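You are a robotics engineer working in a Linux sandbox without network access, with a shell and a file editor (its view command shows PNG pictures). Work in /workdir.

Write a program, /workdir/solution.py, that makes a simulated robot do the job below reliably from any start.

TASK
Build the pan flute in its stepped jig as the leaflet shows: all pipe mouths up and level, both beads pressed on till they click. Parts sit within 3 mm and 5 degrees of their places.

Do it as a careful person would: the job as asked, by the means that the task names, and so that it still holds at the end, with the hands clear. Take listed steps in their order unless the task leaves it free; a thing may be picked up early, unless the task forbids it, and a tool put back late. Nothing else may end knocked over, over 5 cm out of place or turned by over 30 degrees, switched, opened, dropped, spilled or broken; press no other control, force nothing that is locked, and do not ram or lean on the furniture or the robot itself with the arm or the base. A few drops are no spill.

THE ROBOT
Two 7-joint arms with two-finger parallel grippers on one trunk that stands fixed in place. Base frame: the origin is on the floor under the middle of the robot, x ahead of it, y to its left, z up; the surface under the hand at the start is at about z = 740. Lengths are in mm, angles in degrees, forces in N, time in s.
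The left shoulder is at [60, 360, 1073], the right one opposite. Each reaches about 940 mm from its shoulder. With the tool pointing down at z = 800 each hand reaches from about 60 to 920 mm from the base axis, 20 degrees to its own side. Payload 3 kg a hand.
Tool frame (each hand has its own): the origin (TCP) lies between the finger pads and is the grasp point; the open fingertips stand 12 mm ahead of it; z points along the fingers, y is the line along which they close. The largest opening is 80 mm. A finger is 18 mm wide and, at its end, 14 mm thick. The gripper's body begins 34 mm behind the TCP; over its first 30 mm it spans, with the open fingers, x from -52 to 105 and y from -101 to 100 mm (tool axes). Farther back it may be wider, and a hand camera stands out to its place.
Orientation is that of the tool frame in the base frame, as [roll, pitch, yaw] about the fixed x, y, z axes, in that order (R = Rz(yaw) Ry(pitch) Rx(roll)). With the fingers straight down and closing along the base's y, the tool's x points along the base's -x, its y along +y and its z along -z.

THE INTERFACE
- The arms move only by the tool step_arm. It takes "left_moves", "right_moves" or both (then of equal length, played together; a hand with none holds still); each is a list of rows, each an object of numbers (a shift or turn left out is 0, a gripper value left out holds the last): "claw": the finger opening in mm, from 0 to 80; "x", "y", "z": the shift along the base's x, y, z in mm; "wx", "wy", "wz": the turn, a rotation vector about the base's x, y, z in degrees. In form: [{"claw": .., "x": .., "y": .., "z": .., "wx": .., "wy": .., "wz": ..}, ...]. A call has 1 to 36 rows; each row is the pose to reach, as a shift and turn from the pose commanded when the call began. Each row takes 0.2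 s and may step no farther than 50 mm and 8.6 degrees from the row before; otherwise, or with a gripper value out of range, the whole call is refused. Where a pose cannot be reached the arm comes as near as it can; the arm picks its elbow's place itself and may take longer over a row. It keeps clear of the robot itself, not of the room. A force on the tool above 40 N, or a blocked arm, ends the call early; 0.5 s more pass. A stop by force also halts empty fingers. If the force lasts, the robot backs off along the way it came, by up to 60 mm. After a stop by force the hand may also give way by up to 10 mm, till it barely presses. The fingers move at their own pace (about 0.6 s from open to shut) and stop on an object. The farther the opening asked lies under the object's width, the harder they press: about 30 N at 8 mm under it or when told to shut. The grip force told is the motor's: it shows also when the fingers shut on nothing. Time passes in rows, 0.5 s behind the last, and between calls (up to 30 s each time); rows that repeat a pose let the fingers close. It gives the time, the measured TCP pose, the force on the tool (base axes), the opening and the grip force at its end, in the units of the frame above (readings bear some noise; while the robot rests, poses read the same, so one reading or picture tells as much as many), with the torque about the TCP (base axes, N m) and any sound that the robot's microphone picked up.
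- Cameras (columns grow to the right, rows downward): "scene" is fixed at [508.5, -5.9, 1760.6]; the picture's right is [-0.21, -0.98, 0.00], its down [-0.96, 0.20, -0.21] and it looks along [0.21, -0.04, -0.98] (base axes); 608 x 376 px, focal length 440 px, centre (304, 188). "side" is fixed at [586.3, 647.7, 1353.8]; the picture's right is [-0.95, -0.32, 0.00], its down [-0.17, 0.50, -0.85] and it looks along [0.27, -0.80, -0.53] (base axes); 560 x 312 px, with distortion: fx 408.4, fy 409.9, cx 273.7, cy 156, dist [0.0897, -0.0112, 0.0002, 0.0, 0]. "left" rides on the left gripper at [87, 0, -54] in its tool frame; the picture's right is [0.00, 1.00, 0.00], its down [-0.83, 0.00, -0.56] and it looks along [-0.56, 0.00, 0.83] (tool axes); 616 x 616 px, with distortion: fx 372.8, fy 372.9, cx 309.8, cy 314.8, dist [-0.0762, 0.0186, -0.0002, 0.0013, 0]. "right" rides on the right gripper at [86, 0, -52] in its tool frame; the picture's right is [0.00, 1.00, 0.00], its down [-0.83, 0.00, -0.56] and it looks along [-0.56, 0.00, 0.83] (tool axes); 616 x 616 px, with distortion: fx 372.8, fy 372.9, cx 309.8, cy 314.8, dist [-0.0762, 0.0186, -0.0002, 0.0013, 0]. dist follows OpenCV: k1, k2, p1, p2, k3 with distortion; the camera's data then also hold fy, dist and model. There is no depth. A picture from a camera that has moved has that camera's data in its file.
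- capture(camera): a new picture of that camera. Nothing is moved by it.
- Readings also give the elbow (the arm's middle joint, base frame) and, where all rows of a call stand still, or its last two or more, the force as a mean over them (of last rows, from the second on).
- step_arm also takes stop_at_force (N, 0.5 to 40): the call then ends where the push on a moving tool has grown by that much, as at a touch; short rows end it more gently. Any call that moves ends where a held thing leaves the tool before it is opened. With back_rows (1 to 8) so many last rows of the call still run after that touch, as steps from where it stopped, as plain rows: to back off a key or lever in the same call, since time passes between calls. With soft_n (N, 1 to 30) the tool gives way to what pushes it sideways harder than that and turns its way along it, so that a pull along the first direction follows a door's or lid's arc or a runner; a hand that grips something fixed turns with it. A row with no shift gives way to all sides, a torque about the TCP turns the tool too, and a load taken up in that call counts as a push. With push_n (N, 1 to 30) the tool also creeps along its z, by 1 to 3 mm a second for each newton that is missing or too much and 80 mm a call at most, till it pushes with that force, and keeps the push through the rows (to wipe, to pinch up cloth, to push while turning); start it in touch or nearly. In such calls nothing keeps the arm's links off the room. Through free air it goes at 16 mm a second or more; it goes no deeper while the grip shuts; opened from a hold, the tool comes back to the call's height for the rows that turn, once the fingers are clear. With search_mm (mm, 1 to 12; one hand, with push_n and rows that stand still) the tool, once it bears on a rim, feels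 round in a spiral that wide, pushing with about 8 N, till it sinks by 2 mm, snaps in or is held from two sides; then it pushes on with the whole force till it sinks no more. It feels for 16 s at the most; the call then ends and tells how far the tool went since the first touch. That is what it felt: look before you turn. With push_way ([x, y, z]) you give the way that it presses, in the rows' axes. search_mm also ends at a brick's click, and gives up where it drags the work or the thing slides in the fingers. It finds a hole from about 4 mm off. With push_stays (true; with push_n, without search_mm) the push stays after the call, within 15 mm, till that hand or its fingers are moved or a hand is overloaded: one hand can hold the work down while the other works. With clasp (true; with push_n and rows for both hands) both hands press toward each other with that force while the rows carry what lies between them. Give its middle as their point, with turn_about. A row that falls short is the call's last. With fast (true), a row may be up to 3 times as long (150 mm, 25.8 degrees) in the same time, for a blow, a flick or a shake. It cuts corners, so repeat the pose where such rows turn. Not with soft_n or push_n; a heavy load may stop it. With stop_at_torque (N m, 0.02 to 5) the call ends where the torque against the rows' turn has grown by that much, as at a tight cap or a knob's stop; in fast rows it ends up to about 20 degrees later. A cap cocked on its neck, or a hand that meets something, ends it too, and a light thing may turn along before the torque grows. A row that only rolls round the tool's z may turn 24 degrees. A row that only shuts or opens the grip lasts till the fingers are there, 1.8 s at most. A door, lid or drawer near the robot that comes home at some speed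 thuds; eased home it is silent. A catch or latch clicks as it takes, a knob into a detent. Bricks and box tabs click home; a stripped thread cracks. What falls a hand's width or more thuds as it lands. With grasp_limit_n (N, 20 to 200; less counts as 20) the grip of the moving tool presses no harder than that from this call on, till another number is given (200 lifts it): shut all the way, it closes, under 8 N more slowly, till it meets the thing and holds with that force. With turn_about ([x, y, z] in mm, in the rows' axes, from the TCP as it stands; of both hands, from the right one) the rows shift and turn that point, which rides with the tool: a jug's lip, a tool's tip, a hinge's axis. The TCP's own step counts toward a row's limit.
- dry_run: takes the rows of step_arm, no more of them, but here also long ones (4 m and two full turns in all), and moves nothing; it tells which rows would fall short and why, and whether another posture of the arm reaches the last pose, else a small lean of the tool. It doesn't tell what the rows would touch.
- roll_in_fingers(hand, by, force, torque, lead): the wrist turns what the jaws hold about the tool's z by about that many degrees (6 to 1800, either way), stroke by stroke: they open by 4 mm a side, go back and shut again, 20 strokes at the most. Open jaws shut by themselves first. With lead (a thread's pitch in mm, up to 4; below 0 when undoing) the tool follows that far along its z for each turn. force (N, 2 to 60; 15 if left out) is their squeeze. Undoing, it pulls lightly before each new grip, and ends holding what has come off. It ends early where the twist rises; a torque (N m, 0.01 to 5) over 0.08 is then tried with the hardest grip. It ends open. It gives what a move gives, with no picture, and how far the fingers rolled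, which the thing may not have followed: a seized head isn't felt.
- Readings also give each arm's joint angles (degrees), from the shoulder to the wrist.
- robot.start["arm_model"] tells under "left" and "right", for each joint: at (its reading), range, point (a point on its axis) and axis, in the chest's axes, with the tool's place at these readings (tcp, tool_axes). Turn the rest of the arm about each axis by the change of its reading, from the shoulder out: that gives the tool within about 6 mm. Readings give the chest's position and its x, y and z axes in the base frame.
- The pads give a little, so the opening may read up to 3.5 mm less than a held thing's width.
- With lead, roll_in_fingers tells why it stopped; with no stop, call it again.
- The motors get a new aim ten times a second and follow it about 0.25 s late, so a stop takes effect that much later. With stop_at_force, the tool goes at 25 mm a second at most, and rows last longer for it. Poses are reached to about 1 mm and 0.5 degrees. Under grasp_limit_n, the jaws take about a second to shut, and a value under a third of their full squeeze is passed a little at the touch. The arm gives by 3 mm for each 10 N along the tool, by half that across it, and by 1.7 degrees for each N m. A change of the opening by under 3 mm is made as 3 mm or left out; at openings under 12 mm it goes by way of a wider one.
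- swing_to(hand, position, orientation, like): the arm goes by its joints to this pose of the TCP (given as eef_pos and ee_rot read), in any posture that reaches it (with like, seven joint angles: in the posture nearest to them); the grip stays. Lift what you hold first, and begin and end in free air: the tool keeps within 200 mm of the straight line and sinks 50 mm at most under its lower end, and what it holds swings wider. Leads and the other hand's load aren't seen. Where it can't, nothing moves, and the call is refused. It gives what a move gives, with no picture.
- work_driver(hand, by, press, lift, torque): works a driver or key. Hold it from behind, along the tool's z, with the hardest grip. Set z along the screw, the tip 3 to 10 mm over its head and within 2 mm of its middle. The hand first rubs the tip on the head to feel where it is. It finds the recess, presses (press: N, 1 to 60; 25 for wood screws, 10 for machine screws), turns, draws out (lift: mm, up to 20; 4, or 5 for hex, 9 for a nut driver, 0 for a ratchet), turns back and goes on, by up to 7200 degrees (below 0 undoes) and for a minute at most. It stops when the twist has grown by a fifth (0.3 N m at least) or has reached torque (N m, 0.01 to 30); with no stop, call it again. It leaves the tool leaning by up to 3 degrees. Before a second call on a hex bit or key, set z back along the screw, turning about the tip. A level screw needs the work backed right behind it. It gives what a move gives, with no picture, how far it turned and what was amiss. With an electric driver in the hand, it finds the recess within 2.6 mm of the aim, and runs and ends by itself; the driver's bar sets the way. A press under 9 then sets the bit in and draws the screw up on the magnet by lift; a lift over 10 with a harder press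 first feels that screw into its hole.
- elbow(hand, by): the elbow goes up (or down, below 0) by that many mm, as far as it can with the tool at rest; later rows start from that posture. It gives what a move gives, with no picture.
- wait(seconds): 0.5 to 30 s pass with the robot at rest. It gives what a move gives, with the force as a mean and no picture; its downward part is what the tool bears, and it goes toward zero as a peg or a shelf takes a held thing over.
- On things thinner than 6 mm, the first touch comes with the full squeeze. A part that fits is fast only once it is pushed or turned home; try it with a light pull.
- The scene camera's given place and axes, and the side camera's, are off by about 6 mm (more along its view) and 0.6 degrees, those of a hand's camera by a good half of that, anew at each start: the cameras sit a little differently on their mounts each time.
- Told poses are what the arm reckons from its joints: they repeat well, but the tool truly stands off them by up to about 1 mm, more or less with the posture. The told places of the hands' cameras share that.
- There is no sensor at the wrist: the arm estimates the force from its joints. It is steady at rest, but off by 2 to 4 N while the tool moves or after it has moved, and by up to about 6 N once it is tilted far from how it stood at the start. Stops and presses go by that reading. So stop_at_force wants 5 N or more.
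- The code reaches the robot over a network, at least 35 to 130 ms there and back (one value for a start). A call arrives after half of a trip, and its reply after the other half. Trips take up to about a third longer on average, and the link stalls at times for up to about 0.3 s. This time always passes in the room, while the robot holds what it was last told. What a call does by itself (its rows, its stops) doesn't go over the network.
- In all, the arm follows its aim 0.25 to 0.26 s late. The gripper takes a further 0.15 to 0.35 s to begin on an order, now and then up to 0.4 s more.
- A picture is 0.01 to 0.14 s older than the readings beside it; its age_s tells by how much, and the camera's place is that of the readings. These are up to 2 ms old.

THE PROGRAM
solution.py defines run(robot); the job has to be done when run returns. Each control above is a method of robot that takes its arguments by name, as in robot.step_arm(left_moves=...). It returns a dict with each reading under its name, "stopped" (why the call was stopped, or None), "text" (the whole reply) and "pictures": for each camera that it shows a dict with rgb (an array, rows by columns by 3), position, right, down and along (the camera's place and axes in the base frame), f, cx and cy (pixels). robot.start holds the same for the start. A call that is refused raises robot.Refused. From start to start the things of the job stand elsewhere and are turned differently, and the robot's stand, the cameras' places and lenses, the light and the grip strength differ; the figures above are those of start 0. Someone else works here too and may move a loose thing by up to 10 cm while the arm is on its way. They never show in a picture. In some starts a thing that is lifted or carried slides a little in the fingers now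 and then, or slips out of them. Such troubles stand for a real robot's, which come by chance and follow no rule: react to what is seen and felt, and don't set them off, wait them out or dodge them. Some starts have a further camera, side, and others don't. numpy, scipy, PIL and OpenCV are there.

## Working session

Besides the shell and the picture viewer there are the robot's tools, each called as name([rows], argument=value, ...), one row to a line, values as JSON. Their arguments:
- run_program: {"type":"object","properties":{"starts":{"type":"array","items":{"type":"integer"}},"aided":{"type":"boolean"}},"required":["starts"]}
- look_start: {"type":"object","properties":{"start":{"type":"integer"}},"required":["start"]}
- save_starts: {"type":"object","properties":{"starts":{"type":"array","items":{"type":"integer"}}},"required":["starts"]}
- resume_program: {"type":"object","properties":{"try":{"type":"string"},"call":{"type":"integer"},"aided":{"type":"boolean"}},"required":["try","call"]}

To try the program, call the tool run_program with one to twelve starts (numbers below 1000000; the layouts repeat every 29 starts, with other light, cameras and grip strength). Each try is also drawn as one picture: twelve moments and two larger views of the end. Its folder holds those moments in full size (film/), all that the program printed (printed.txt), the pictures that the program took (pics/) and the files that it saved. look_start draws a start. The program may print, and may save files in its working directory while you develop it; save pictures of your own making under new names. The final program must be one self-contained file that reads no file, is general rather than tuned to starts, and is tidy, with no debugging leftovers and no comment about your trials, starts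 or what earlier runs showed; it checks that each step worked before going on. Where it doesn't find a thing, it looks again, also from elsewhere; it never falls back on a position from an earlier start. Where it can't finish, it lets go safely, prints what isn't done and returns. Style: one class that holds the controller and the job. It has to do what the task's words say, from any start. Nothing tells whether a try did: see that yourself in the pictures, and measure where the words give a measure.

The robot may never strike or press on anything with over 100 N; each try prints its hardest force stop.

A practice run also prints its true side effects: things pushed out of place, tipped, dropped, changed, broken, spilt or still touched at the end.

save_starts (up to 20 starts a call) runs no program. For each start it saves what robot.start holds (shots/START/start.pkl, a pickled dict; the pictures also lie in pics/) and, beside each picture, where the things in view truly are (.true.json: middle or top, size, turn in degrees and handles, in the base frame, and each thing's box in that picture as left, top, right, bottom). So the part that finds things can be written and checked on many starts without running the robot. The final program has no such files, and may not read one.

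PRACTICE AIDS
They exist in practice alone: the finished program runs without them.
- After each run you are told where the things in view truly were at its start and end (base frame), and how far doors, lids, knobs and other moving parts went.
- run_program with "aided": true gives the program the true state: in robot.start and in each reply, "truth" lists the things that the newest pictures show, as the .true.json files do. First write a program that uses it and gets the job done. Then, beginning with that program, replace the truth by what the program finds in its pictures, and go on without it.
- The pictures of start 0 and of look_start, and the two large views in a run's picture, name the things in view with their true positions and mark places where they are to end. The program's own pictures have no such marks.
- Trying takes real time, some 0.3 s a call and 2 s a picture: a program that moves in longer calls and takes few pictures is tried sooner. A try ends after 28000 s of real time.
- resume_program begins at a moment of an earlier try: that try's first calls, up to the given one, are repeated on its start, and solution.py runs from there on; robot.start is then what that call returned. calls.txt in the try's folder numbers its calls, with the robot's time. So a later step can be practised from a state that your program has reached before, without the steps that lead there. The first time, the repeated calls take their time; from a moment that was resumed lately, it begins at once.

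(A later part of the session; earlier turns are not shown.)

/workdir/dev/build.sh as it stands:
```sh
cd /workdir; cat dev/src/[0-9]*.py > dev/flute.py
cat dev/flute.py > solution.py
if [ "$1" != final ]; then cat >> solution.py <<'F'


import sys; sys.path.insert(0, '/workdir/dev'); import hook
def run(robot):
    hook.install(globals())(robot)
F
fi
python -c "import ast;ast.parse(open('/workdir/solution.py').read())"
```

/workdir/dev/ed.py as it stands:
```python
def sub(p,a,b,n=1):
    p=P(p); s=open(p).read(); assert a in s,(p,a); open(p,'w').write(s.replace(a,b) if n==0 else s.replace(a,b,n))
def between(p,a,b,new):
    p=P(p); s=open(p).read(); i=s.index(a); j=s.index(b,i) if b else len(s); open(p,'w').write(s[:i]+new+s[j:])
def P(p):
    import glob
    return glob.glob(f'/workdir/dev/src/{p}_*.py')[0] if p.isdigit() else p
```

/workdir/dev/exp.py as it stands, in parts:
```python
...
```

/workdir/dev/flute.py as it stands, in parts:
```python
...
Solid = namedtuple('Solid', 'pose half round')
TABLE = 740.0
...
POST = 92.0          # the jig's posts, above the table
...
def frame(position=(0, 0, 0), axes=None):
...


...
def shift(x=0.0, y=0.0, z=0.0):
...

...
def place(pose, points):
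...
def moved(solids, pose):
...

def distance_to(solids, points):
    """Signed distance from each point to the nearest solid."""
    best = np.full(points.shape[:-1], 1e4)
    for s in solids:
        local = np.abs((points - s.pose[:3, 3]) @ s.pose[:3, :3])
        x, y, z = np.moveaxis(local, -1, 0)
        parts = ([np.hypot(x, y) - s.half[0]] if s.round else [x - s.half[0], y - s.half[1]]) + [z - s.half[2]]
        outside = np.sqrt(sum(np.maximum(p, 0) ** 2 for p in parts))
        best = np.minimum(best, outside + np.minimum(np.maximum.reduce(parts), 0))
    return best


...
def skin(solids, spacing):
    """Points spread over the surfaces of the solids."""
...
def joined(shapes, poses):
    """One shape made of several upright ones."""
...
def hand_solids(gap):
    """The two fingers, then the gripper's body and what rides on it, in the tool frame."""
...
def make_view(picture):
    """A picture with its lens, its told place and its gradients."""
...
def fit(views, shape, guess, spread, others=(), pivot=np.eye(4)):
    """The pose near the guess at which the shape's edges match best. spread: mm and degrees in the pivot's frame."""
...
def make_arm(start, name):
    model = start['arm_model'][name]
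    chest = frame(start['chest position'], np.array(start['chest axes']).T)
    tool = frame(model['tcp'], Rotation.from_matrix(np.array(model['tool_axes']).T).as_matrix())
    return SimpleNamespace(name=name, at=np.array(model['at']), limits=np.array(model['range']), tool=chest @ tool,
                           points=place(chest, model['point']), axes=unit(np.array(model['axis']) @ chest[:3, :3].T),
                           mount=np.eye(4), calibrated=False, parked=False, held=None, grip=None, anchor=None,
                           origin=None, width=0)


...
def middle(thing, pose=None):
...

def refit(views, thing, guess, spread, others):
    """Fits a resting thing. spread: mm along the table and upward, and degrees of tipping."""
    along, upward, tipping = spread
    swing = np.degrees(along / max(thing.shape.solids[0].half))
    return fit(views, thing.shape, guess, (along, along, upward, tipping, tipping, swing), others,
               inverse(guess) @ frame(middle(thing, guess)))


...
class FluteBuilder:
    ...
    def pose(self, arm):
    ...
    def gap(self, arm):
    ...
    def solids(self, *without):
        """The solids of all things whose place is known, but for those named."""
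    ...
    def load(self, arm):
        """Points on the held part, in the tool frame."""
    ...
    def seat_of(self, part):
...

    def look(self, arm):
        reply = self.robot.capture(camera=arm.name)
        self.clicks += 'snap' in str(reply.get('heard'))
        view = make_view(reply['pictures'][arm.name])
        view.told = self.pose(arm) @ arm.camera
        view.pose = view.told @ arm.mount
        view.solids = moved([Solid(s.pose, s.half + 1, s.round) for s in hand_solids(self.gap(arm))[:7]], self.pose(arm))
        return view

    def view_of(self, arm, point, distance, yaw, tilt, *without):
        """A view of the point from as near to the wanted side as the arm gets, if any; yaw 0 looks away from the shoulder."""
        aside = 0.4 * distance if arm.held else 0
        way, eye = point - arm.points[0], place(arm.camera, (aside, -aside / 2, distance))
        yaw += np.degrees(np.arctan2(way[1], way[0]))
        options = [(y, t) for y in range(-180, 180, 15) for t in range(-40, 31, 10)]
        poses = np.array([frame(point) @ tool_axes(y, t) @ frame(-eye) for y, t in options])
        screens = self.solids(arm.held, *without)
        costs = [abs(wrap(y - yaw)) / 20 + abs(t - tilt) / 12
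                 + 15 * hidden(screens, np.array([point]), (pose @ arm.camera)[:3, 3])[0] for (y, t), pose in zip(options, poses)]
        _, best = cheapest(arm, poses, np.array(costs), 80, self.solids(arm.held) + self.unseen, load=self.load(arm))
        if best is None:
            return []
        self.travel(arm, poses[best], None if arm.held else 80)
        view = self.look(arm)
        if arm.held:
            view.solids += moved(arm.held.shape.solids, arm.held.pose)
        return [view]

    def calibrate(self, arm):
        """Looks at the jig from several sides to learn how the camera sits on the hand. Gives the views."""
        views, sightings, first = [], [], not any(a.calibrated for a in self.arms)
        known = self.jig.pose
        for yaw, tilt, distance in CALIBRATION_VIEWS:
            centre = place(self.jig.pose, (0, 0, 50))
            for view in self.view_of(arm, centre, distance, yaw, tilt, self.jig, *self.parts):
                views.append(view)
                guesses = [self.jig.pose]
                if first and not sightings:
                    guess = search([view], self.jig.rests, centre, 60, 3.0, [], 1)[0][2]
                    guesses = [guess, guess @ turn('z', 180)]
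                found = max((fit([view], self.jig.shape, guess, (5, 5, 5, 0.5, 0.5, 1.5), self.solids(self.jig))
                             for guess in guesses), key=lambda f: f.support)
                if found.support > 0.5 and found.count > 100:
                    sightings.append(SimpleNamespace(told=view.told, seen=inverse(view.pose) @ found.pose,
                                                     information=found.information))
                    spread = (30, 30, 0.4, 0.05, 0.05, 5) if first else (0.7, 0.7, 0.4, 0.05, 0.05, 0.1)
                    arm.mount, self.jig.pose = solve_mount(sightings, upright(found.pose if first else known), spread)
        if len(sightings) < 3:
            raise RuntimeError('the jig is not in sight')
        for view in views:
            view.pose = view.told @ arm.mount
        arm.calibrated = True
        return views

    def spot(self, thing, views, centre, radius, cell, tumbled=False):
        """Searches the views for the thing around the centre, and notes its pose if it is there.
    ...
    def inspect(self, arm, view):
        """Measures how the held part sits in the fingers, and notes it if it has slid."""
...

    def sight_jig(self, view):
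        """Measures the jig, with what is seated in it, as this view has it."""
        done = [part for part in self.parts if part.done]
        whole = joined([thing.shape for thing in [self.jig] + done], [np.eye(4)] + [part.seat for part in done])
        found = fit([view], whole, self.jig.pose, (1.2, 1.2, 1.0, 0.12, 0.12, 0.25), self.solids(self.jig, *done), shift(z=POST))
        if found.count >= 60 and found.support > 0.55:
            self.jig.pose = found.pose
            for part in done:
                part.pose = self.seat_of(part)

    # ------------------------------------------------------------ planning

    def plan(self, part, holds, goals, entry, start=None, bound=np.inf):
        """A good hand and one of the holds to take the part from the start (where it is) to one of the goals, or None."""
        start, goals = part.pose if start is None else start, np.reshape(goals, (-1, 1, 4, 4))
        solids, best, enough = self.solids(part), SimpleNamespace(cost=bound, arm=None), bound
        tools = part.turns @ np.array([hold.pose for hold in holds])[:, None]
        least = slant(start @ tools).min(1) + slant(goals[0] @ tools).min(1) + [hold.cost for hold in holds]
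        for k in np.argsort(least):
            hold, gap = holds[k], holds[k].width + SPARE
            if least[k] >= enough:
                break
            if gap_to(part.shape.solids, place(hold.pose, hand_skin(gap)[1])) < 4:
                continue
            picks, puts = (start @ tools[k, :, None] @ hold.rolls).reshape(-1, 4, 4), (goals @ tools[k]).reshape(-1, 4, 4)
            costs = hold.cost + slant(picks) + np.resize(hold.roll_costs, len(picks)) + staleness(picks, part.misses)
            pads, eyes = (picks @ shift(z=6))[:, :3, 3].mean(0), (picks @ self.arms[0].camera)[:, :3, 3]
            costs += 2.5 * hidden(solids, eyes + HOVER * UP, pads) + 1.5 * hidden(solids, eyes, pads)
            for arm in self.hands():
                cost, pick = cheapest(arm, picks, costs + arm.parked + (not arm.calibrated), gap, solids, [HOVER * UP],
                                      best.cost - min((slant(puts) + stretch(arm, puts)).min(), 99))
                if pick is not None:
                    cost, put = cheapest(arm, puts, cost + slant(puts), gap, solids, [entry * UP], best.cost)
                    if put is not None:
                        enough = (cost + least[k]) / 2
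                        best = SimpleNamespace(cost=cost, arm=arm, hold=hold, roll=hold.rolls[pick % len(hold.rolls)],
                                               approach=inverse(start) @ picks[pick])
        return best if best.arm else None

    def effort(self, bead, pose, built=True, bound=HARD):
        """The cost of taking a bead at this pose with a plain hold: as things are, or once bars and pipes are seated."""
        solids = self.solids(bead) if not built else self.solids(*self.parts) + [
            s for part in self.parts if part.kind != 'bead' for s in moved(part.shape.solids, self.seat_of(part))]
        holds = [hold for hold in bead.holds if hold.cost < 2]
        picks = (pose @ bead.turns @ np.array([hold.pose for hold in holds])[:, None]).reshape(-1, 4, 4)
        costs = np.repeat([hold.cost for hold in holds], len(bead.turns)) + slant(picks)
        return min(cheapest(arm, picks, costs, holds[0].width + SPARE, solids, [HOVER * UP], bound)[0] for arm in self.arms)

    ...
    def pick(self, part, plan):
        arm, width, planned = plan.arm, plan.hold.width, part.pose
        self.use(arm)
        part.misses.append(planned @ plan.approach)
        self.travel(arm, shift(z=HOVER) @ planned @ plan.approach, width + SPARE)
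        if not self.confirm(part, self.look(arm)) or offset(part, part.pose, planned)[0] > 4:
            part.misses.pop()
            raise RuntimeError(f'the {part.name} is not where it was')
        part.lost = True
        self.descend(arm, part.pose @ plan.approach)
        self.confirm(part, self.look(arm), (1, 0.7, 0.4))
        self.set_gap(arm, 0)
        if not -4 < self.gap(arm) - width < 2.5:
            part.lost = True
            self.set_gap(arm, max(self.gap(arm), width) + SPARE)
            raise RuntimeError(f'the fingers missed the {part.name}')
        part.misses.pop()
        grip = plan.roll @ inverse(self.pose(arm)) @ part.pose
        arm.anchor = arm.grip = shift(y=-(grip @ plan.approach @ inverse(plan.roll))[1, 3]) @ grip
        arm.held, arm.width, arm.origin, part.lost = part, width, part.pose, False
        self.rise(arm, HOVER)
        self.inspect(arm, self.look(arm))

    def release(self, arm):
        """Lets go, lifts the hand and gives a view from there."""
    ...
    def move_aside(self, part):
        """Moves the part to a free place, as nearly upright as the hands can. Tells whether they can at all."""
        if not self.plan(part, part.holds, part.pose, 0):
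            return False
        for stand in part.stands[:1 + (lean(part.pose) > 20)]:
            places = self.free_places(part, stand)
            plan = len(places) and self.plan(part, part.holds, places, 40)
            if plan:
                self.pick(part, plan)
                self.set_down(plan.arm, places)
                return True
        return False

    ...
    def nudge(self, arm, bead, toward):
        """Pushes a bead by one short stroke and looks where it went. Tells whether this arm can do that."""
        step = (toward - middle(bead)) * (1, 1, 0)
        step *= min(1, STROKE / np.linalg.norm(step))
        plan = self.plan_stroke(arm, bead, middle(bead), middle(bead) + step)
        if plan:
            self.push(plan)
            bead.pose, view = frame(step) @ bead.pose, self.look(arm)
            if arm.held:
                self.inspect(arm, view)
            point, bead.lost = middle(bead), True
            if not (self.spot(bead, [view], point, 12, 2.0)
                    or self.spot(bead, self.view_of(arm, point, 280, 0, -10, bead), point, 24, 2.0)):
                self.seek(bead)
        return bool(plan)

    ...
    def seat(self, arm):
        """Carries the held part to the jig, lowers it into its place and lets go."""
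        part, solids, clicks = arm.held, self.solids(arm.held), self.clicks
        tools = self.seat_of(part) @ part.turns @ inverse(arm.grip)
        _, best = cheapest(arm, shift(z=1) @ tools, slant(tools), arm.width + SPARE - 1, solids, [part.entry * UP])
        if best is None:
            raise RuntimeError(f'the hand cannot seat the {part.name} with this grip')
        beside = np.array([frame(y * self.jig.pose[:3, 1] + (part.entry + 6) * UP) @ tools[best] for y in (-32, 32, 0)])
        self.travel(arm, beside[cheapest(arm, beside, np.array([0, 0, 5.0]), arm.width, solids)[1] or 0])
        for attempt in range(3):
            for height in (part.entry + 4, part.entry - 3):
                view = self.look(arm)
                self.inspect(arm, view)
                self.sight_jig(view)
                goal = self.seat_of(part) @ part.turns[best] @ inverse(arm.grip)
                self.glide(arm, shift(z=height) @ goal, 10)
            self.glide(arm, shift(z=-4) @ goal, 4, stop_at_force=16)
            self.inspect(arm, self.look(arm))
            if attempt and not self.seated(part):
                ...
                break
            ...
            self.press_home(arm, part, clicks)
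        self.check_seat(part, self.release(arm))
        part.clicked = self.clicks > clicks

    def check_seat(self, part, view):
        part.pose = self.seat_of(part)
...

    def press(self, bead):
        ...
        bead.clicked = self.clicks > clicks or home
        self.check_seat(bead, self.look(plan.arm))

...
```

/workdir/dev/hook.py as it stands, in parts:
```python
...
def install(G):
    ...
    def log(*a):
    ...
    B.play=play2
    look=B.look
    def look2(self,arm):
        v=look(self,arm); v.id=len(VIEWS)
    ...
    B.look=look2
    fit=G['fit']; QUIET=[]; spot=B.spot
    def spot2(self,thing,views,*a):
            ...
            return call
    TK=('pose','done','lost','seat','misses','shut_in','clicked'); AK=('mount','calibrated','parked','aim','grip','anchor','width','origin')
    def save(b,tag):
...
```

View /workdir/v/m.png

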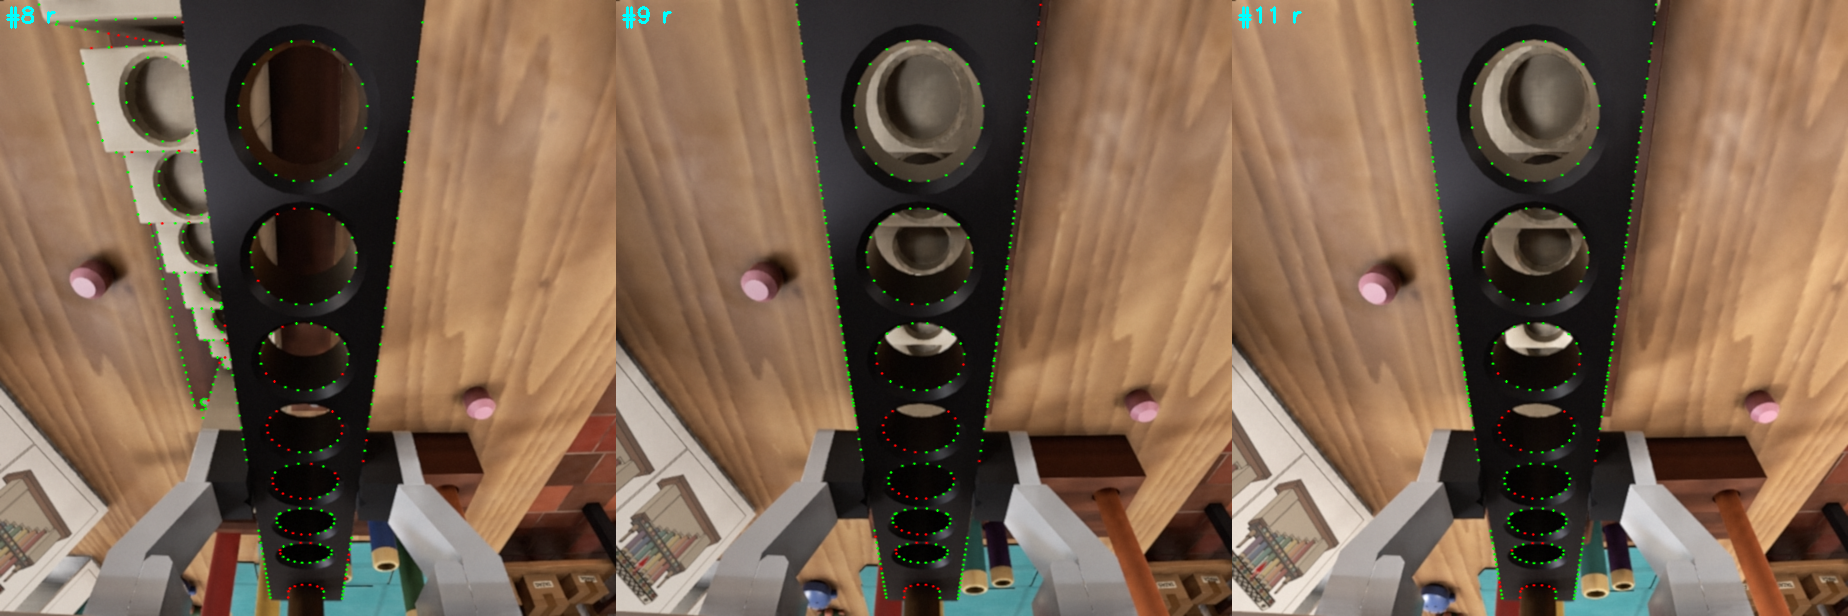

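```bash
cd /workdir; cat > dev/e1.py <<'E'
from ed import *
sub('10',"def distance_to(","def swollen(solids, by):\n    return [Solid(s.pose, s.half + by, s.round) for s in solids]\n\n\ndef distance_to(")
between('70',"    def look(","    def view_of(",'''    def look(self, arm):
        """A view from the hand's camera; it also serves to check on what the hand holds."""
        reply = self.robot.capture(camera=arm.name)
        self.clicks += 'snap' in str(reply.get('heard'))
        view = make_view(reply['pictures'][arm.name])
        view.told = self.pose(arm) @ arm.camera
        view.pose = view.told @ arm.mount
        view.solids = swollen(moved(hand_solids(self.gap(arm))[:7], self.pose(arm)), 1.0)
        if arm.held:
            self.inspect(arm, view)
            view.solids += swollen(moved(arm.held.shape.solids, arm.held.pose), 1.0)
        return view

''')
sub('70','''        view = self.look(arm)
        if arm.held:
            view.solids += moved(arm.held.shape.solids, arm.held.pose)
        return [view]
''','''        return [self.look(arm)]
''')
sub('70',"self.inspect(arm, self.look(arm))","self.look(arm)",0)
sub('70','''            bead.pose, view = frame(step) @ bead.pose, self.look(arm)
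            if arm.held:
                self.inspect(arm, view)
            point, bead.lost = middle(bead), True
            if not (self.spot(bead, [view], point, 12, 2.0)''','''            bead.pose, bead.lost, point = frame(step) @ bead.pose, True, middle(bead) + step
            if not (self.spot(bead, [self.look(arm)], point, 12, 2.0)''')
between('70',"    def sight_jig(","    # ------------------------------------------------------------ planning",'''    def sight_jig(self, arm, views):
        """Measures the jig, with what is seated in it, as these views have it."""
        done = [part for part in self.parts if part.done]
        whole = joined([thing.shape for thing in [self.jig] + done], [np.eye(4)] + [part.seat for part in done])
        found = fit(views, whole, arm.jig, (1.0, 1.0, 0.8, 0.12, 0.12, 0.2), self.solids(self.jig, arm.held, *done), shift(z=POST))
        if found.count >= 100 and found.support > 0.55 and np.linalg.norm((found.pose - arm.jig)[:3, 3]) < 4:
            self.jig.pose = found.pose
            for part in done:
                part.pose = self.seat_of(part)

''')
sub('70',"        arm.calibrated = True\n","        arm.calibrated, arm.jig = True, self.jig.pose\n")
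sub('50',"calibrated=False, parked=False,","calibrated=False, jig=None, parked=False,")
sub('70','''        for attempt in range(3):
            for height in (part.entry + 4, part.entry - 3):
                view = self.look(arm)
                self.inspect(arm, view)
                self.sight_jig(view)
''','''        views = []
        for attempt in range(3):
            for height in (part.entry + 4, part.entry - 3):
                views = views[:1] + [self.look(arm)]
                self.sight_jig(arm, views)
''')
sub('70',"self.check_seat(part, self.release(arm))","self.check_seat(arm, part, self.release(arm))")
sub('70',"def check_seat(self, part, view):","def check_seat(self, arm, part, view):")
sub('70',"        self.sight_jig(view)\n        part.pose","        self.sight_jig(arm, [view])\n        part.pose")
sub('70',"self.check_seat(bead, self.look(plan.arm))","self.check_seat(plan.arm, bead, self.look(plan.arm))")
sub('60',"def refit(",'''def grounded(part, pose):
    """The pose, raised if it reaches into the table."""
    return shift(z=max(TABLE - place(pose, skin(part.shape.solids, 12.0))[:, 2].min(), 0)) @ pose


def refit(''')
sub('70',"start, goals = part.pose if start is None else start, np.reshape","start, goals = grounded(part, part.pose) if start is None else start, np.reshape")
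sub('70',"picks = (pose @ bead.turns @","picks = (grounded(bead, pose) @ bead.turns @")
sub('70',"if not self.plan(part, part.holds, part.pose, 0):","if not self.plan(part, part.holds, grounded(part, part.pose), 0):")
H='/workdir/dev/hook.py'
sub(H,"AK=('mount',","AK=('jig','mount',")
between(H,"    look=B.look\n","    fit=G['fit']",'''    look=B.look; inspect=B.inspect
    def note(self,arm,v):
        if hasattr(v,'id'): return
        v.id=len(VIEWS)
        VIEWS.append(dict(rgb=v.rgb.astype(np.uint8),told=v.told,pose=v.pose,focal=v.focal,centre=v.centre,dist=v.dist,arm=arm.name,tool=self.pose(arm),gap=self.gap(arm),held=arm.held and arm.held.name,grip=arm.grip,truth=getattr(self.robot,'truth',None),
            things={t.name:t.pose for t in [self.jig,self.rack]+self.parts}))
        log(f'  look #{v.id}')
    def look2(self,arm):
        v=look(self,arm); note(self,arm,v); return v
    def inspect2(self,arm,v):
        note(self,arm,v); return inspect(self,arm,v)
    B.look=look2; B.inspect=inspect2
''')
E
cd dev; python e1.py; cd ..; sh dev/build.sh; python - <<'E'
import pickle
D=pickle.load(open('/workdir/runs/021_start223/views.pkl','rb'))['views']; print(len(D))
for t in D[-8]['truth']: print(t)
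E
```

```text
70
{'name': 'pegged flute bar', 'centre': [766.0, 15.0, 859.0], 'size': [208.0, 28.0, 54.0], 'yaw': 90.0, 'tilt': 0, 'foot_top_z': [832.0, 886.0]}
{'name': 'upper flute bar', 'centre': [603.0, -90.0, 759.0], 'size': [208.0, 28.0, 14.0], 'yaw': 139.0, 'tilt': 172, 'foot_top_z': [740.0, 778.0]}
{'name': 'flute pipe', 'centre': [849.0, 37.0, 748.0], 'size': [16.0, 16.0, 135.0], 'yaw': -166.0, 'tilt': 90, 'foot_top_z': [737.0, 759.0]}
{'name': 'flute pipe', 'centre': [710.0, 33.0, 748.0], 'size': [16.0, 16.0, 120.0], 'yaw': -1.0, 'tilt': 90, 'foot_top_z': [738.0, 758.0]}
{'name': 'flute pipe', 'centre': [657.0, -40.0, 748.0], 'size': [16.0, 16.0, 107.0], 'yaw': 22.0, 'tilt': 90, 'foot_top_z': [739.0, 757.0]}
{'name': 'flute pipe', 'centre': [673.0, 141.0, 748.0], 'size': [16.0, 16.0, 100.0], 'yaw': 55.0, 'tilt': 90, 'foot_top_z': [740.0, 756.0]}
{'name': 'flute pipe', 'centre': [654.0, -115.0, 748.0], 'size': [16.0, 16.0, 90.0], 'yaw': -86.0, 'tilt': 90, 'foot_top_z': [737.0, 759.0]}
{'name': 'flute pipe', 'centre': [683.0, 91.0, 756.0], 'size': [16.0, 16.0, 80.0], 'yaw': -23.0, 'tilt': 77, 'foot_top_z': [736.0, 776.0]}
{'name': 'flute pipe', 'centre': [648.0, 130.0, 757.0], 'size': [16.0, 16.0, 71.0], 'yaw': 110.0, 'tilt': 105, 'foot_top_z': [740.0, 774.0]}
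{'name': 'locking bead', 'centre': [657.0, 117.0, 749.0], 'size': [19.0, 19.0, 17.0], 'yaw': 40.0, 'tilt': 0, 'foot_top_z': [740.0, 757.0]}
{'name': 'locking bead', 'centre': [625.0, -11.0, 749.0], 'size': [19.0, 19.0, 17.0], 'yaw': 123.0, 'tilt': 0, 'foot_top_z': [740.0, 757.0]}
```

```bash
cd /workdir; ls; ls dev dev/src runs | head -100; wc -l dev/src/*; cat dev/build.sh
```

```text
dev
pics
runs
shots
solution.py
start0
v
dev:
__pycache__
ba.py
build.sh
ck.py
crop.py
e1.py
ed.py
exp.py
flute.py
found.pkl
geo.py
he4.npy
hook.py
lg.sh
lv.py
meas.py
meas2.py
mont.py
old
r_bar.py
r_bead.py
r_pipe.py
refit.py
show.py
src
summ.py
summ.txt
surveys
t1.py
t_col.py
t_dense.py
t_dry.py
t_hand.py
t_lay.py
t_opt.py
t_plan.py
t_reach.py
t_search.py
t_spot.py
t_survey.py
t_top.py
tl.py
x_drift.py
x_hand.py
xlib.py
z.py

dev/src:
00_head.py
10_geometry.py
20_shapes.py
30_edges.py
40_search.py
50_arm.py
60_parts.py
70_job.py

runs:
003_start4
004_start4
005_start12
006_start7
006_start9
007_start9
008_start29
008_start32
008_start33
008_start34
008_start37
008_start40
008_start41
008_start43
008_start48
008_start51
008_start54
008_start56
009_start9
010_start9
011_start9
012_start9
013_start100
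013_start102
013_start103
013_start104
013_start105
013_start107
014_start4
015_start4
016_start103
016_start9
017_start0
017_start104
017_start107
017_start4
018_start104
018_start107
018_start27
018_start3
018_start4
   57 dev/src/00_head.py
  116 dev/src/10_geometry.py
  162 dev/src/20_shapes.py
  127 dev/src/30_edges.py
   79 dev/src/40_search.py
  220 dev/src/50_arm.py
  142 dev/src/60_parts.py
  679 dev/src/70_job.py
 1582 total
cd /workdir; cat dev/src/[0-9]*.py > dev/flute.py
cat dev/flute.py > solution.py
if [ "$1" != final ]; then cat >> solution.py <<'F'


import sys; sys.path.insert(0, '/workdir/dev'); import hook
def run(robot):
    hook.install(globals())(robot)
F
fi
python -c "import ast;ast.parse(open('/workdir/solution.py').read())"
```

```bash
cd /workdir; cat dev/src/00_head.py dev/src/10_geometry.py dev/src/20_shapes.py
```

```text
"""Builds the pan flute in its stepped jig, in the order of the leaflet. Lengths are in mm, angles in degrees."""
from collections import namedtuple
from contextlib import suppress
from functools import lru_cache
from types import SimpleNamespace

import cv2
import numpy as np
from scipy.optimize import least_squares
from scipy.spatial.transform import Rotation

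Solid = namedtuple('Solid', 'pose half round')

TABLE = 740.0
UP = np.array([0.0, 0.0, 1.0])
PIPE_LENGTHS = (135, 120, 107, 100, 90, 80, 71)
PIPE_COLOURS = ('red', 'orange', 'yellow', 'green', 'teal', 'blue', 'purple')
HOLES = np.arange(-3, 4) * 21.0
PEGS = (-90.0, 90.0)
POST = 92.0          # the jig's posts, above the table
STEP_TOP = 161.0     # a step's top plus the length of its pipe
MOUTH = 155.0        # the mouths of the seated pipes, above the table
BAR, COLLAR, PIN, BEAD, RACK = 14.0, 30.0, 54.0, 17.0, 35.0
SPARE = 9            # how much wider than a part the fingers open
HOVER = 55.0         # the hand's height over a grasp, before and after it
RUN_UP, STROKE = 7.0, 15.0     # a push on a bead: before the touch, and after it
CELL = 5.0           # the grid of the table's map
EASY, HARD = 5.0, 9.0     # costs of a grasp
SLACK = np.array([0.5, 0.5, 0.5, 0.25, 0.25, 0.25])     # between a commanded and a reached pose
EDGE_NOISE = 1.0     # pixels
UNSEEN = 0.25        # the likeness to any colour of a point that no picture shows
REST = np.array([0.0, 10.0, 0.0, 110.0, 0.0, 60.0, 0.0])
STRETCHED = 33.0     # the elbow joint at the edge of reach
ARM_SPAN, WRIST_BACK, WRIST_SIDE = 718.0, 207.0, 88.0   # shoulder to wrist; wrist behind and beside the tool's origin
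CALIBRATION_VIEWS = ((0, -20, 420), (80, 0, 420), (120, -30, 380), (0, 20, 480), (-75, -10, 400))   # yaw, tilt, distance

# Colours against the table's, as logarithms: brightness, red over green, blue over green; then their spreads.
COLOURS = {
    'table': (-0.08, 0.01, 0, 0.35, 0.06, 0.07),
    'dark': (-1.6, 0, 0, 0.6, 0.3, 0.35),
    'maple': (0.42, -0.2, 0.22, 0.3, 0.06, 0.07),
    'walnut': (-0.65, 0.14, 0.11, 0.3, 0.09, 0.08),
    'ebony': (-0.9, -0.2, 0.3, 0.55, 0.07, 0.07),
    'ivory': (0.58, -0.25, 0.31, 0.2, 0.05, 0.05),
    'paper': (0.4, -0.24, 0.29, 0.3, 0.05, 0.06),
    'pink': (0.3, 0.04, 0.38, 0.3, 0.09, 0.07),
    'cane': (0.13, -0.11, 0.01, 0.25, 0.06, 0.08),
    'red': (-0.9, 0.82, 0.07, 0.35, 0.22, 0.1),
    'orange': (-0.47, 0.37, -0.25, 0.3, 0.14, 0.09),
    'yellow': (-0.31, 0.01, -0.42, 0.35, 0.07, 0.09),
    'green': (-1.09, -0.6, -0.19, 0.45, 0.22, 0.1),
    'teal': (-0.77, -0.77, 0.21, 0.4, 0.28, 0.12),
    'blue': (-0.93, -0.44, 0.74, 0.45, 0.2, 0.3),
    'purple': (-1.6, 0.21, 0.66, 0.6, 0.14, 0.3),
}


# ---------------------------------------------------------------- poses and solids

def frame(position=(0, 0, 0), axes=None):
    pose = np.eye(4)
    pose[:3, 3] = position
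    if axes is not None:
        pose[:3, :3] = axes
    return pose


def turn(axis, degrees):
    return frame(axes=Rotation.from_euler(axis, degrees, degrees=True).as_matrix())


def shift(x=0.0, y=0.0, z=0.0):
    return frame((x, y, z))


def inverse(pose):
    return frame(-pose[:3, :3].T @ pose[:3, 3], pose[:3, :3].T)


def place(pose, points):
    return np.asarray(points, float) @ pose[:3, :3].T + pose[:3, 3]


def from_twist(twist):
    """Pose from a shift in mm and a rotation vector in degrees."""
    return frame(twist[:3], Rotation.from_rotvec(twist[3:], degrees=True).as_matrix())


def to_twist(pose):
    return np.r_[pose[:3, 3], Rotation.from_matrix(pose[:3, :3]).as_rotvec(degrees=True)]


def wrap(degrees):
    return (degrees + 180.0) % 360.0 - 180.0


def heading(pose):
    return np.degrees(np.arctan2(pose[1, 0], pose[0, 0]))


def lean(poses):
    """The angle between a pose's z axis and the vertical."""
    return np.degrees(np.arccos(np.clip(poses[..., 2, 2], -1, 1)))


def unit(vectors):
    return vectors / np.maximum(np.linalg.norm(vectors, axis=-1, keepdims=True), 1e-9)


def box(x0, x1, y0, y1, z0, z1, pose=np.eye(4)):
    low, high = np.array([x0, y0, z0], float), np.array([x1, y1, z1], float)
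    return Solid(pose @ frame((low + high) / 2), abs(high - low) / 2, False)


def rod(x, y, radius, z0, z1, pose=np.eye(4)):
    return Solid(pose @ shift(x, y, (z0 + z1) / 2), np.array([radius, radius, abs(z1 - z0) / 2]), True)


def moved(solids, pose):
    return [Solid(pose @ s.pose, s.half, s.round) for s in solids]


def swollen(solids, by):
    return [Solid(s.pose, s.half + by, s.round) for s in solids]


def distance_to(solids, points):
    """Signed distance from each point to the nearest solid."""
    best = np.full(points.shape[:-1], 1e4)
    for s in solids:
        local = np.abs((points - s.pose[:3, 3]) @ s.pose[:3, :3])
        x, y, z = np.moveaxis(local, -1, 0)
        parts = ([np.hypot(x, y) - s.half[0]] if s.round else [x - s.half[0], y - s.half[1]]) + [z - s.half[2]]
        outside = np.sqrt(sum(np.maximum(p, 0) ** 2 for p in parts))
        best = np.minimum(best, outside + np.minimum(np.maximum.reduce(parts), 0))
    return best


def hidden(solids, points, eye):
    """Tells for each point whether a solid lies between it and the eye."""
    blocked = np.zeros(len(points), bool)
    for s in solids:
        start = (eye - s.pose[:3, 3]) @ s.pose[:3, :3]
        way = (points - eye) @ s.pose[:3, :3] + 1e-9
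        near, far = np.zeros(len(points)), np.ones(len(points))
        for k in (2,) if s.round else (0, 1, 2):
            a, b = (-s.half[k] - start[k]) / way[:, k], (s.half[k] - start[k]) / way[:, k]
            near, far = np.maximum(near, np.minimum(a, b)), np.minimum(far, np.maximum(a, b))
        if s.round:
            square = way[:, 0] ** 2 + way[:, 1] ** 2
            middle = -(way[:, :2] @ start[:2]) / square
            span = np.sqrt(np.maximum(middle ** 2 - (start[:2] @ start[:2] - s.half[0] ** 2) / square, 0))
            near, far = np.maximum(near, middle - span), np.minimum(far, middle + span)
        blocked |= near < far
    return blocked


def skin(solids, spacing):
    """Points spread over the surfaces of the solids."""
    points = []
    for s in solids:
        x, y, z = (np.linspace(-h, h, int(np.ceil(2 * h / spacing)) + 1) for h in s.half)
        grid = np.stack(np.meshgrid(x, y, z, indexing='ij'), -1).reshape(-1, 3)
        if s.round:
            angle = np.linspace(0, 2 * np.pi, max(8, int(2 * np.pi * s.half[0] / spacing)), endpoint=False)
            wall = np.array([[s.half[0] * np.cos(a), s.half[0] * np.sin(a), h] for a in angle for h in z])
            grid = np.r_[wall, grid[(np.hypot(*grid[:, :2].T) < s.half[0]) & (abs(grid[:, 2]) > s.half[2] - 1e-6)]]
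        else:
            grid = grid[(abs(grid) > s.half - 1e-6).any(1)]
        points.append(place(s.pose, grid))
    return np.concatenate(points)


# ---------------------------------------------------------------- the shapes of the things
# A shape has solids, edge samples, flanks (round walls along z) and marks (points of known colour; side marks
# are those that hold when it lies on its side).
# An edge sample is a row of: point, tangent, a step into free air, and a direction with the least
# cosine between it and the line of sight at which the edge shows.

def line(start, end, out, facing=UP, least=-2.0, spacing=4.0):
    start, end = np.array(start, float), np.array(end, float)
    count = max(2, int(np.linalg.norm(end - start) / spacing))
    points = start + ((np.arange(count) + 0.7) / (count + 0.4))[:, None] * (end - start)
    return np.c_[points, np.tile(np.r_[unit(end - start), 0.6 * np.array(out), facing, least], (count, 1))]


def rectangle(x0, x1, y0, y1, z, rise=1, spacing=4.0):
    return np.concatenate([line((x0, y, z), (x1, y, z), (0, s, rise), spacing=spacing) for y, s in ((y0, -1), (y1, 1))]
                          + [line((x, y0, z), (x, y1, z), (s, 0, rise), spacing=spacing) for x, s in ((x0, -1), (x1, 1))])


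def circle(x, y, z, radius, step=(0.6, 0.6), facing=(0, 1), least=-2.0, count=20):
    """step and facing are given as (outward, upward)."""
    angle = (np.arange(count) + 0.5) * 2 * np.pi / count
    out = np.c_[np.cos(angle), np.sin(angle), np.zeros(count)]
    return np.c_[(x, y, z) + radius * out, np.cross(UP, out), step[0] * out + step[1] * UP,
                 unit(facing[0] * out + facing[1] * UP), np.full(count, least)]


def bore(x, z, radius, chamfer, up=1, count=20):
    """The rim of a chamfered hole: the chamfer's inner edge, or its outer one where that hides it."""
    return np.r_[circle(x, 0, z - up * chamfer, radius, (0, up * (chamfer + 0.5)), (-1, up), 0.05, count),
                 circle(x, 0, z, radius + chamfer, (0, up * 0.5), (1, -up), 0.05, count)]


def spots(xs, ys, zs):
    return np.array([(x, y, z) for x in xs for y in ys for z in zs], float)


def ring(radius, z, count=8):
    return circle(0, 0, z, radius, count=count)[:, :3]


def make_shape(solids, edges, marks, flanks=(), spacing=3.0, side_marks=()):
    return SimpleNamespace(solids=solids, edges=np.concatenate(edges), marks=marks, flanks=flanks, spacing=spacing,
                           side_marks=side_marks, middle=solids[0].pose[:3, 3])


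def joined(shapes, poses):
    """One shape made of several upright ones."""
    edges = [np.c_[place(pose, shape.edges[:, :3]), shape.edges[:, 3:12] @ np.kron(np.eye(3), pose[:3, :3].T), shape.edges[:, 12]]
             for shape, pose in zip(shapes, poses)]
    flanks = [(*place(pose, (x, y, (z0 + z1) / 2))[:2], radius, z0 + pose[2, 3], z1 + pose[2, 3])
              for shape, pose in zip(shapes, poses) for x, y, radius, z0, z1 in shape.flanks]
    return make_shape([s for shape, pose in zip(shapes, poses) for s in moved(shape.solids, pose)], edges, [], flanks)


def jig_shape():
    """x runs from the longest pipe to the shortest; the origin is on the table."""
    solids = [box(-124, 124, -44.5, 44.5, 0, 12)]
    edges = [rectangle(-124, 124, -44.5, 44.5, 12, spacing=6)]
    for x, length in zip(HOLES, PIPE_LENGTHS):
        top = STEP_TOP - length
        solids.append(box(x - 10.5, x + 10.5, -16, 16, 12, top))
        edges += [rectangle(x - 10.5, x + 10.5, -16, 16, top), bore(x, top, 8.65, 0.9, count=14)]
    for s in (-1, 1):
        solids += [box(s * 78, s * 111.7, -20.8, 20.8, 12, POST), box(s * 104.5, s * 111.7, -20.8, 20.8, POST, POST + 5)]
        edges += [line((s * 78, -20.8, POST), (s * 78, 20.8, POST), (-s, 0, 1)),
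                  line((s * 111.7, -20.8, POST), (s * 111.7, 20.8, POST), (s, 0, 0)),
                  line((s * 104.5, -14.6, POST), (s * 104.5, 14.6, POST), (-s, 0, 1)),
                  line((s * 104.5, -14.6, POST + 5), (s * 104.5, 14.6, POST + 5), (-s, 0, 1), (s, 0, 0), 0.05)]
        for t in (-1, 1):
            solids.append(box(s * 84.5, s * 104.5, t * 14.6, t * 20.8, POST, POST + 5))
            edges += [line((s * 78, t * 20.8, POST), (s * 111.7, t * 20.8, POST), (0, t, 0)),
                      line((s * 84.5, t * 14.6, POST), (s * 104.5, t * 14.6, POST), (0, -t, 1)),
                      line((s * 84.5, t * 14.6, POST + 5), (s * 104.5, t * 14.6, POST + 5), (0, -t, 1), (0, t, 0), 0.05),
                      circle(s * 116, t * 36, 12.5, 3.3, count=10)]
            edges += [line((s * x, t * 20.8, 12), (s * x, t * 20.8, POST), (s * o, t, 0), spacing=6)
                      for x, o in ((78, -1), (111.7, 1))]
    steps = np.concatenate([spots([x], (-12, 12), [STEP_TOP - n]) for x, n in zip(HOLES, PIPE_LENGTHS)])
    rim = np.linspace(-110, 110, 9)
    marks = [('maple', 1.0, steps), ('maple', 0.6, spots((-95, -84, 84, 95), (-8, 8), [POST])),
             ('walnut', 1.0, spots(rim, (-38, 38), [12])),
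             ('walnut', 0.4, np.r_[spots((-108, 108), (-12, 0, 12), [POST + 5]), spots((-95, 95), (-18, 18), [POST + 5])]),
             ('walnut', -0.5, np.r_[spots(rim, (-60, 60), [0]), spots((-138, 138), (-30, 0, 30), [0])])]
    return make_shape(solids, edges, marks)


def bar_shape(pegged):
    solids = [box(-104, 104, -14, 14, 0, BAR)]
    edges = [rectangle(-104, 104, -14, 14, BAR), rectangle(-104, 104, -14, 14, 0, -1, 6)]
    edges += [line((s * 104, t * 14, 0), (s * 104, t * 14, BAR), (s, t, 0)) for s in (-1, 1) for t in (-1, 1)]
    edges += [bore(x, z, 8.55, 1.35, up) for x in HOLES for z, up in ((BAR, 1), (0, -1))]
    flanks = []
    for x in PEGS:
        if pegged:
            solids += [rod(x, 0, 6.5, BAR, COLLAR), rod(x, 0, 3.5, COLLAR, PIN)]
            flanks += [(x, 0, 6.5, BAR + 1.3, COLLAR - 1.3), (x, 0, 3.5, COLLAR, PIN - 1)]
            edges += [circle(x, 0, z, 6.5, count=14) for z in (BAR + 1.3, COLLAR - 1.3)]
            edges += [circle(x, 0, COLLAR, 5.2, (0, 0.6), count=12), circle(x, 0, PIN, 2.5, (0, 0.6), count=10)]
        else:
            edges += [bore(x, z, 4.1, 1.3, up, 14) for z, up in ((BAR, 1), (0, -1))]
    colour, along = 'ebony' if pegged else 'ivory', np.linspace(-94.5, 94.5, 10)
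    marks = [(colour, 1.0, np.r_[spots(along, (-10, 10), [BAR]), spots((-100, 100), [0], [BAR])]),
             (colour, -0.6, spots(along, (-27, 27), [7])), (colour, -0.4, spots((-117, 117), (-8, 0, 8), [7])),
             ('dark', 0.4, spots(HOLES, [0], [BAR]))]
    if pegged:
        marks.append((colour, -0.3, spots(PEGS, [0], [COLLAR - 4])))
    side_marks = [(colour, 1.0, spots(along, (4, 12), [7])), (colour, -0.6, spots(along, [0], (-24, 38))),
                  (colour, -0.4, spots((-117, 117), (-8, 8), [7]))]
    return make_shape(solids, edges, marks, flanks, side_marks=side_marks)


def pipe_shape(length, colour):
    edges = [circle(0, 0, length, 7.14, count=24), circle(0, 0, length, 5.66, (0, 0.6), count=24)]
    edges += [circle(0, 0, z, 8, (0.6, 0), count=30) for z in (3.3, 8.2, length - 8.06)]
    marks = [(colour, 1.0, spots([0], [0], np.linspace(length - 38, length - 20, 4))),
             ('cane', 0.6, ring(6.5, length)), ('dark', 0.4, spots([0], [0], [length]))]
    along = np.linspace(14, length - 14, 7)
    side_marks = [(colour, 1.0, spots((-3, 3), [0], along)), (colour, -0.5, spots((-18, 18), [0], along)),
                  (colour, -0.3, spots([0], [0], (-8, length + 8)))]
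    return make_shape([rod(0, 0, 8, 0, length)], edges, marks, [(0, 0, 8, 3.3, length - 1)], 4.0, side_marks)


def bead_shape():
    edges = [circle(0, 0, BEAD, 6, (0, 0.6), count=24), circle(0, 0, 12.9, 9.45, (0.6, 0.3), count=28),
             circle(0, 0, 2.8, 9.45, (0.6, -0.6), (-1, 0.6), 0, 28), circle(0, 0, 0, 8.1, (0.6, -0.6), (1, -0.6), 0, 28)]
    marks = [('pink', 1.0, np.r_[ring(5, 14, 6), [(0, 0, 14)]]), ('pink', -1.0, ring(18, 10, 10))]
    return make_shape([rod(0, 0, 9.45, 2.8, 12.9), rod(0, 0, 7.5, 0, 14.7), rod(0, 0, 6, 0, BEAD)], edges, marks,
                      [(0, 0, 9.45, 2.8, 12.9)], 2.0)


def rack_shape():
    edges = [rectangle(-98, 98, -44, 44, RACK, spacing=6), rectangle(-98, 98, -44, 44, 0, 0, 6)]
    along = np.linspace(-90, 90, 8)
    marks = [('walnut', 1.0, spots(along, (-37, -12, 12, 37), [RACK])),
             ('table', 0.6, spots(along, (-64, 64), [10])), ('table', 0.3, spots((-118, 118), (-30, 0, 30), [10]))]
    return make_shape([box(-98, 98, -44, 44, 0, RACK)], edges, marks)


def leaflet_shape():
    """A tent whose printed face leans back toward +y."""
    face = shift(0, -98, 0) @ turn('x', -29)
    corners = place(face, [(-210, 0, 0), (210, 0, 0), (210, 0, 303), (-210, 0, 303)])
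    edges = [line(a, b, (0, -4, 4), spacing=10) for a, b in zip(corners, np.roll(corners, 1, 0))]
    across = np.linspace(-195, 195, 9)
    marks = [('paper', 1.0, place(face, spots(across, [0], (12, 40, 120, 220)))),
             ('table', 0.6, spots(across, [-114], [0])),
             ('paper', -0.4, place(face, spots((-226, 226), [0], (12, 40, 120))))]
    solids = [box(-210, 210, 0, 40, 0, 303, face), box(-210, 210, 0, 96, 0, 150), box(-210, 210, 45, 96, 0, 265)]
    return make_shape(solids, edges, marks)


def hand_solids(gap):
    """The two fingers, then the gripper's body and what rides on it, in the tool frame."""
    solids = []
    for s in (-1, 1):
        g = gap / 2
        solids += [box(-9, 9, s * g, s * (g + 14.5), -7, 12), box(-10, 10, s * (g + 6), s * (g + 21), -15, -7),
                   box(-11, 11, s * (g + 10), s * (g + 27.5), -34, -15)]
    return solids + [box(-21, 21, -101, 101, -60, -34), box(-29, 29, -104, 104, -104, -60), box(-52, -28, -18, 18, -83, -45),
                     box(-14, 14, -18, 18, -13, 13, shift(88, 0, -66) @ turn('y', -34)), box(20, 85, -8, 8, -100, -72),
                     box(-38, 38, -100, 100, -150, -104), rod(0, 0, 47, -290, -104)]
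```

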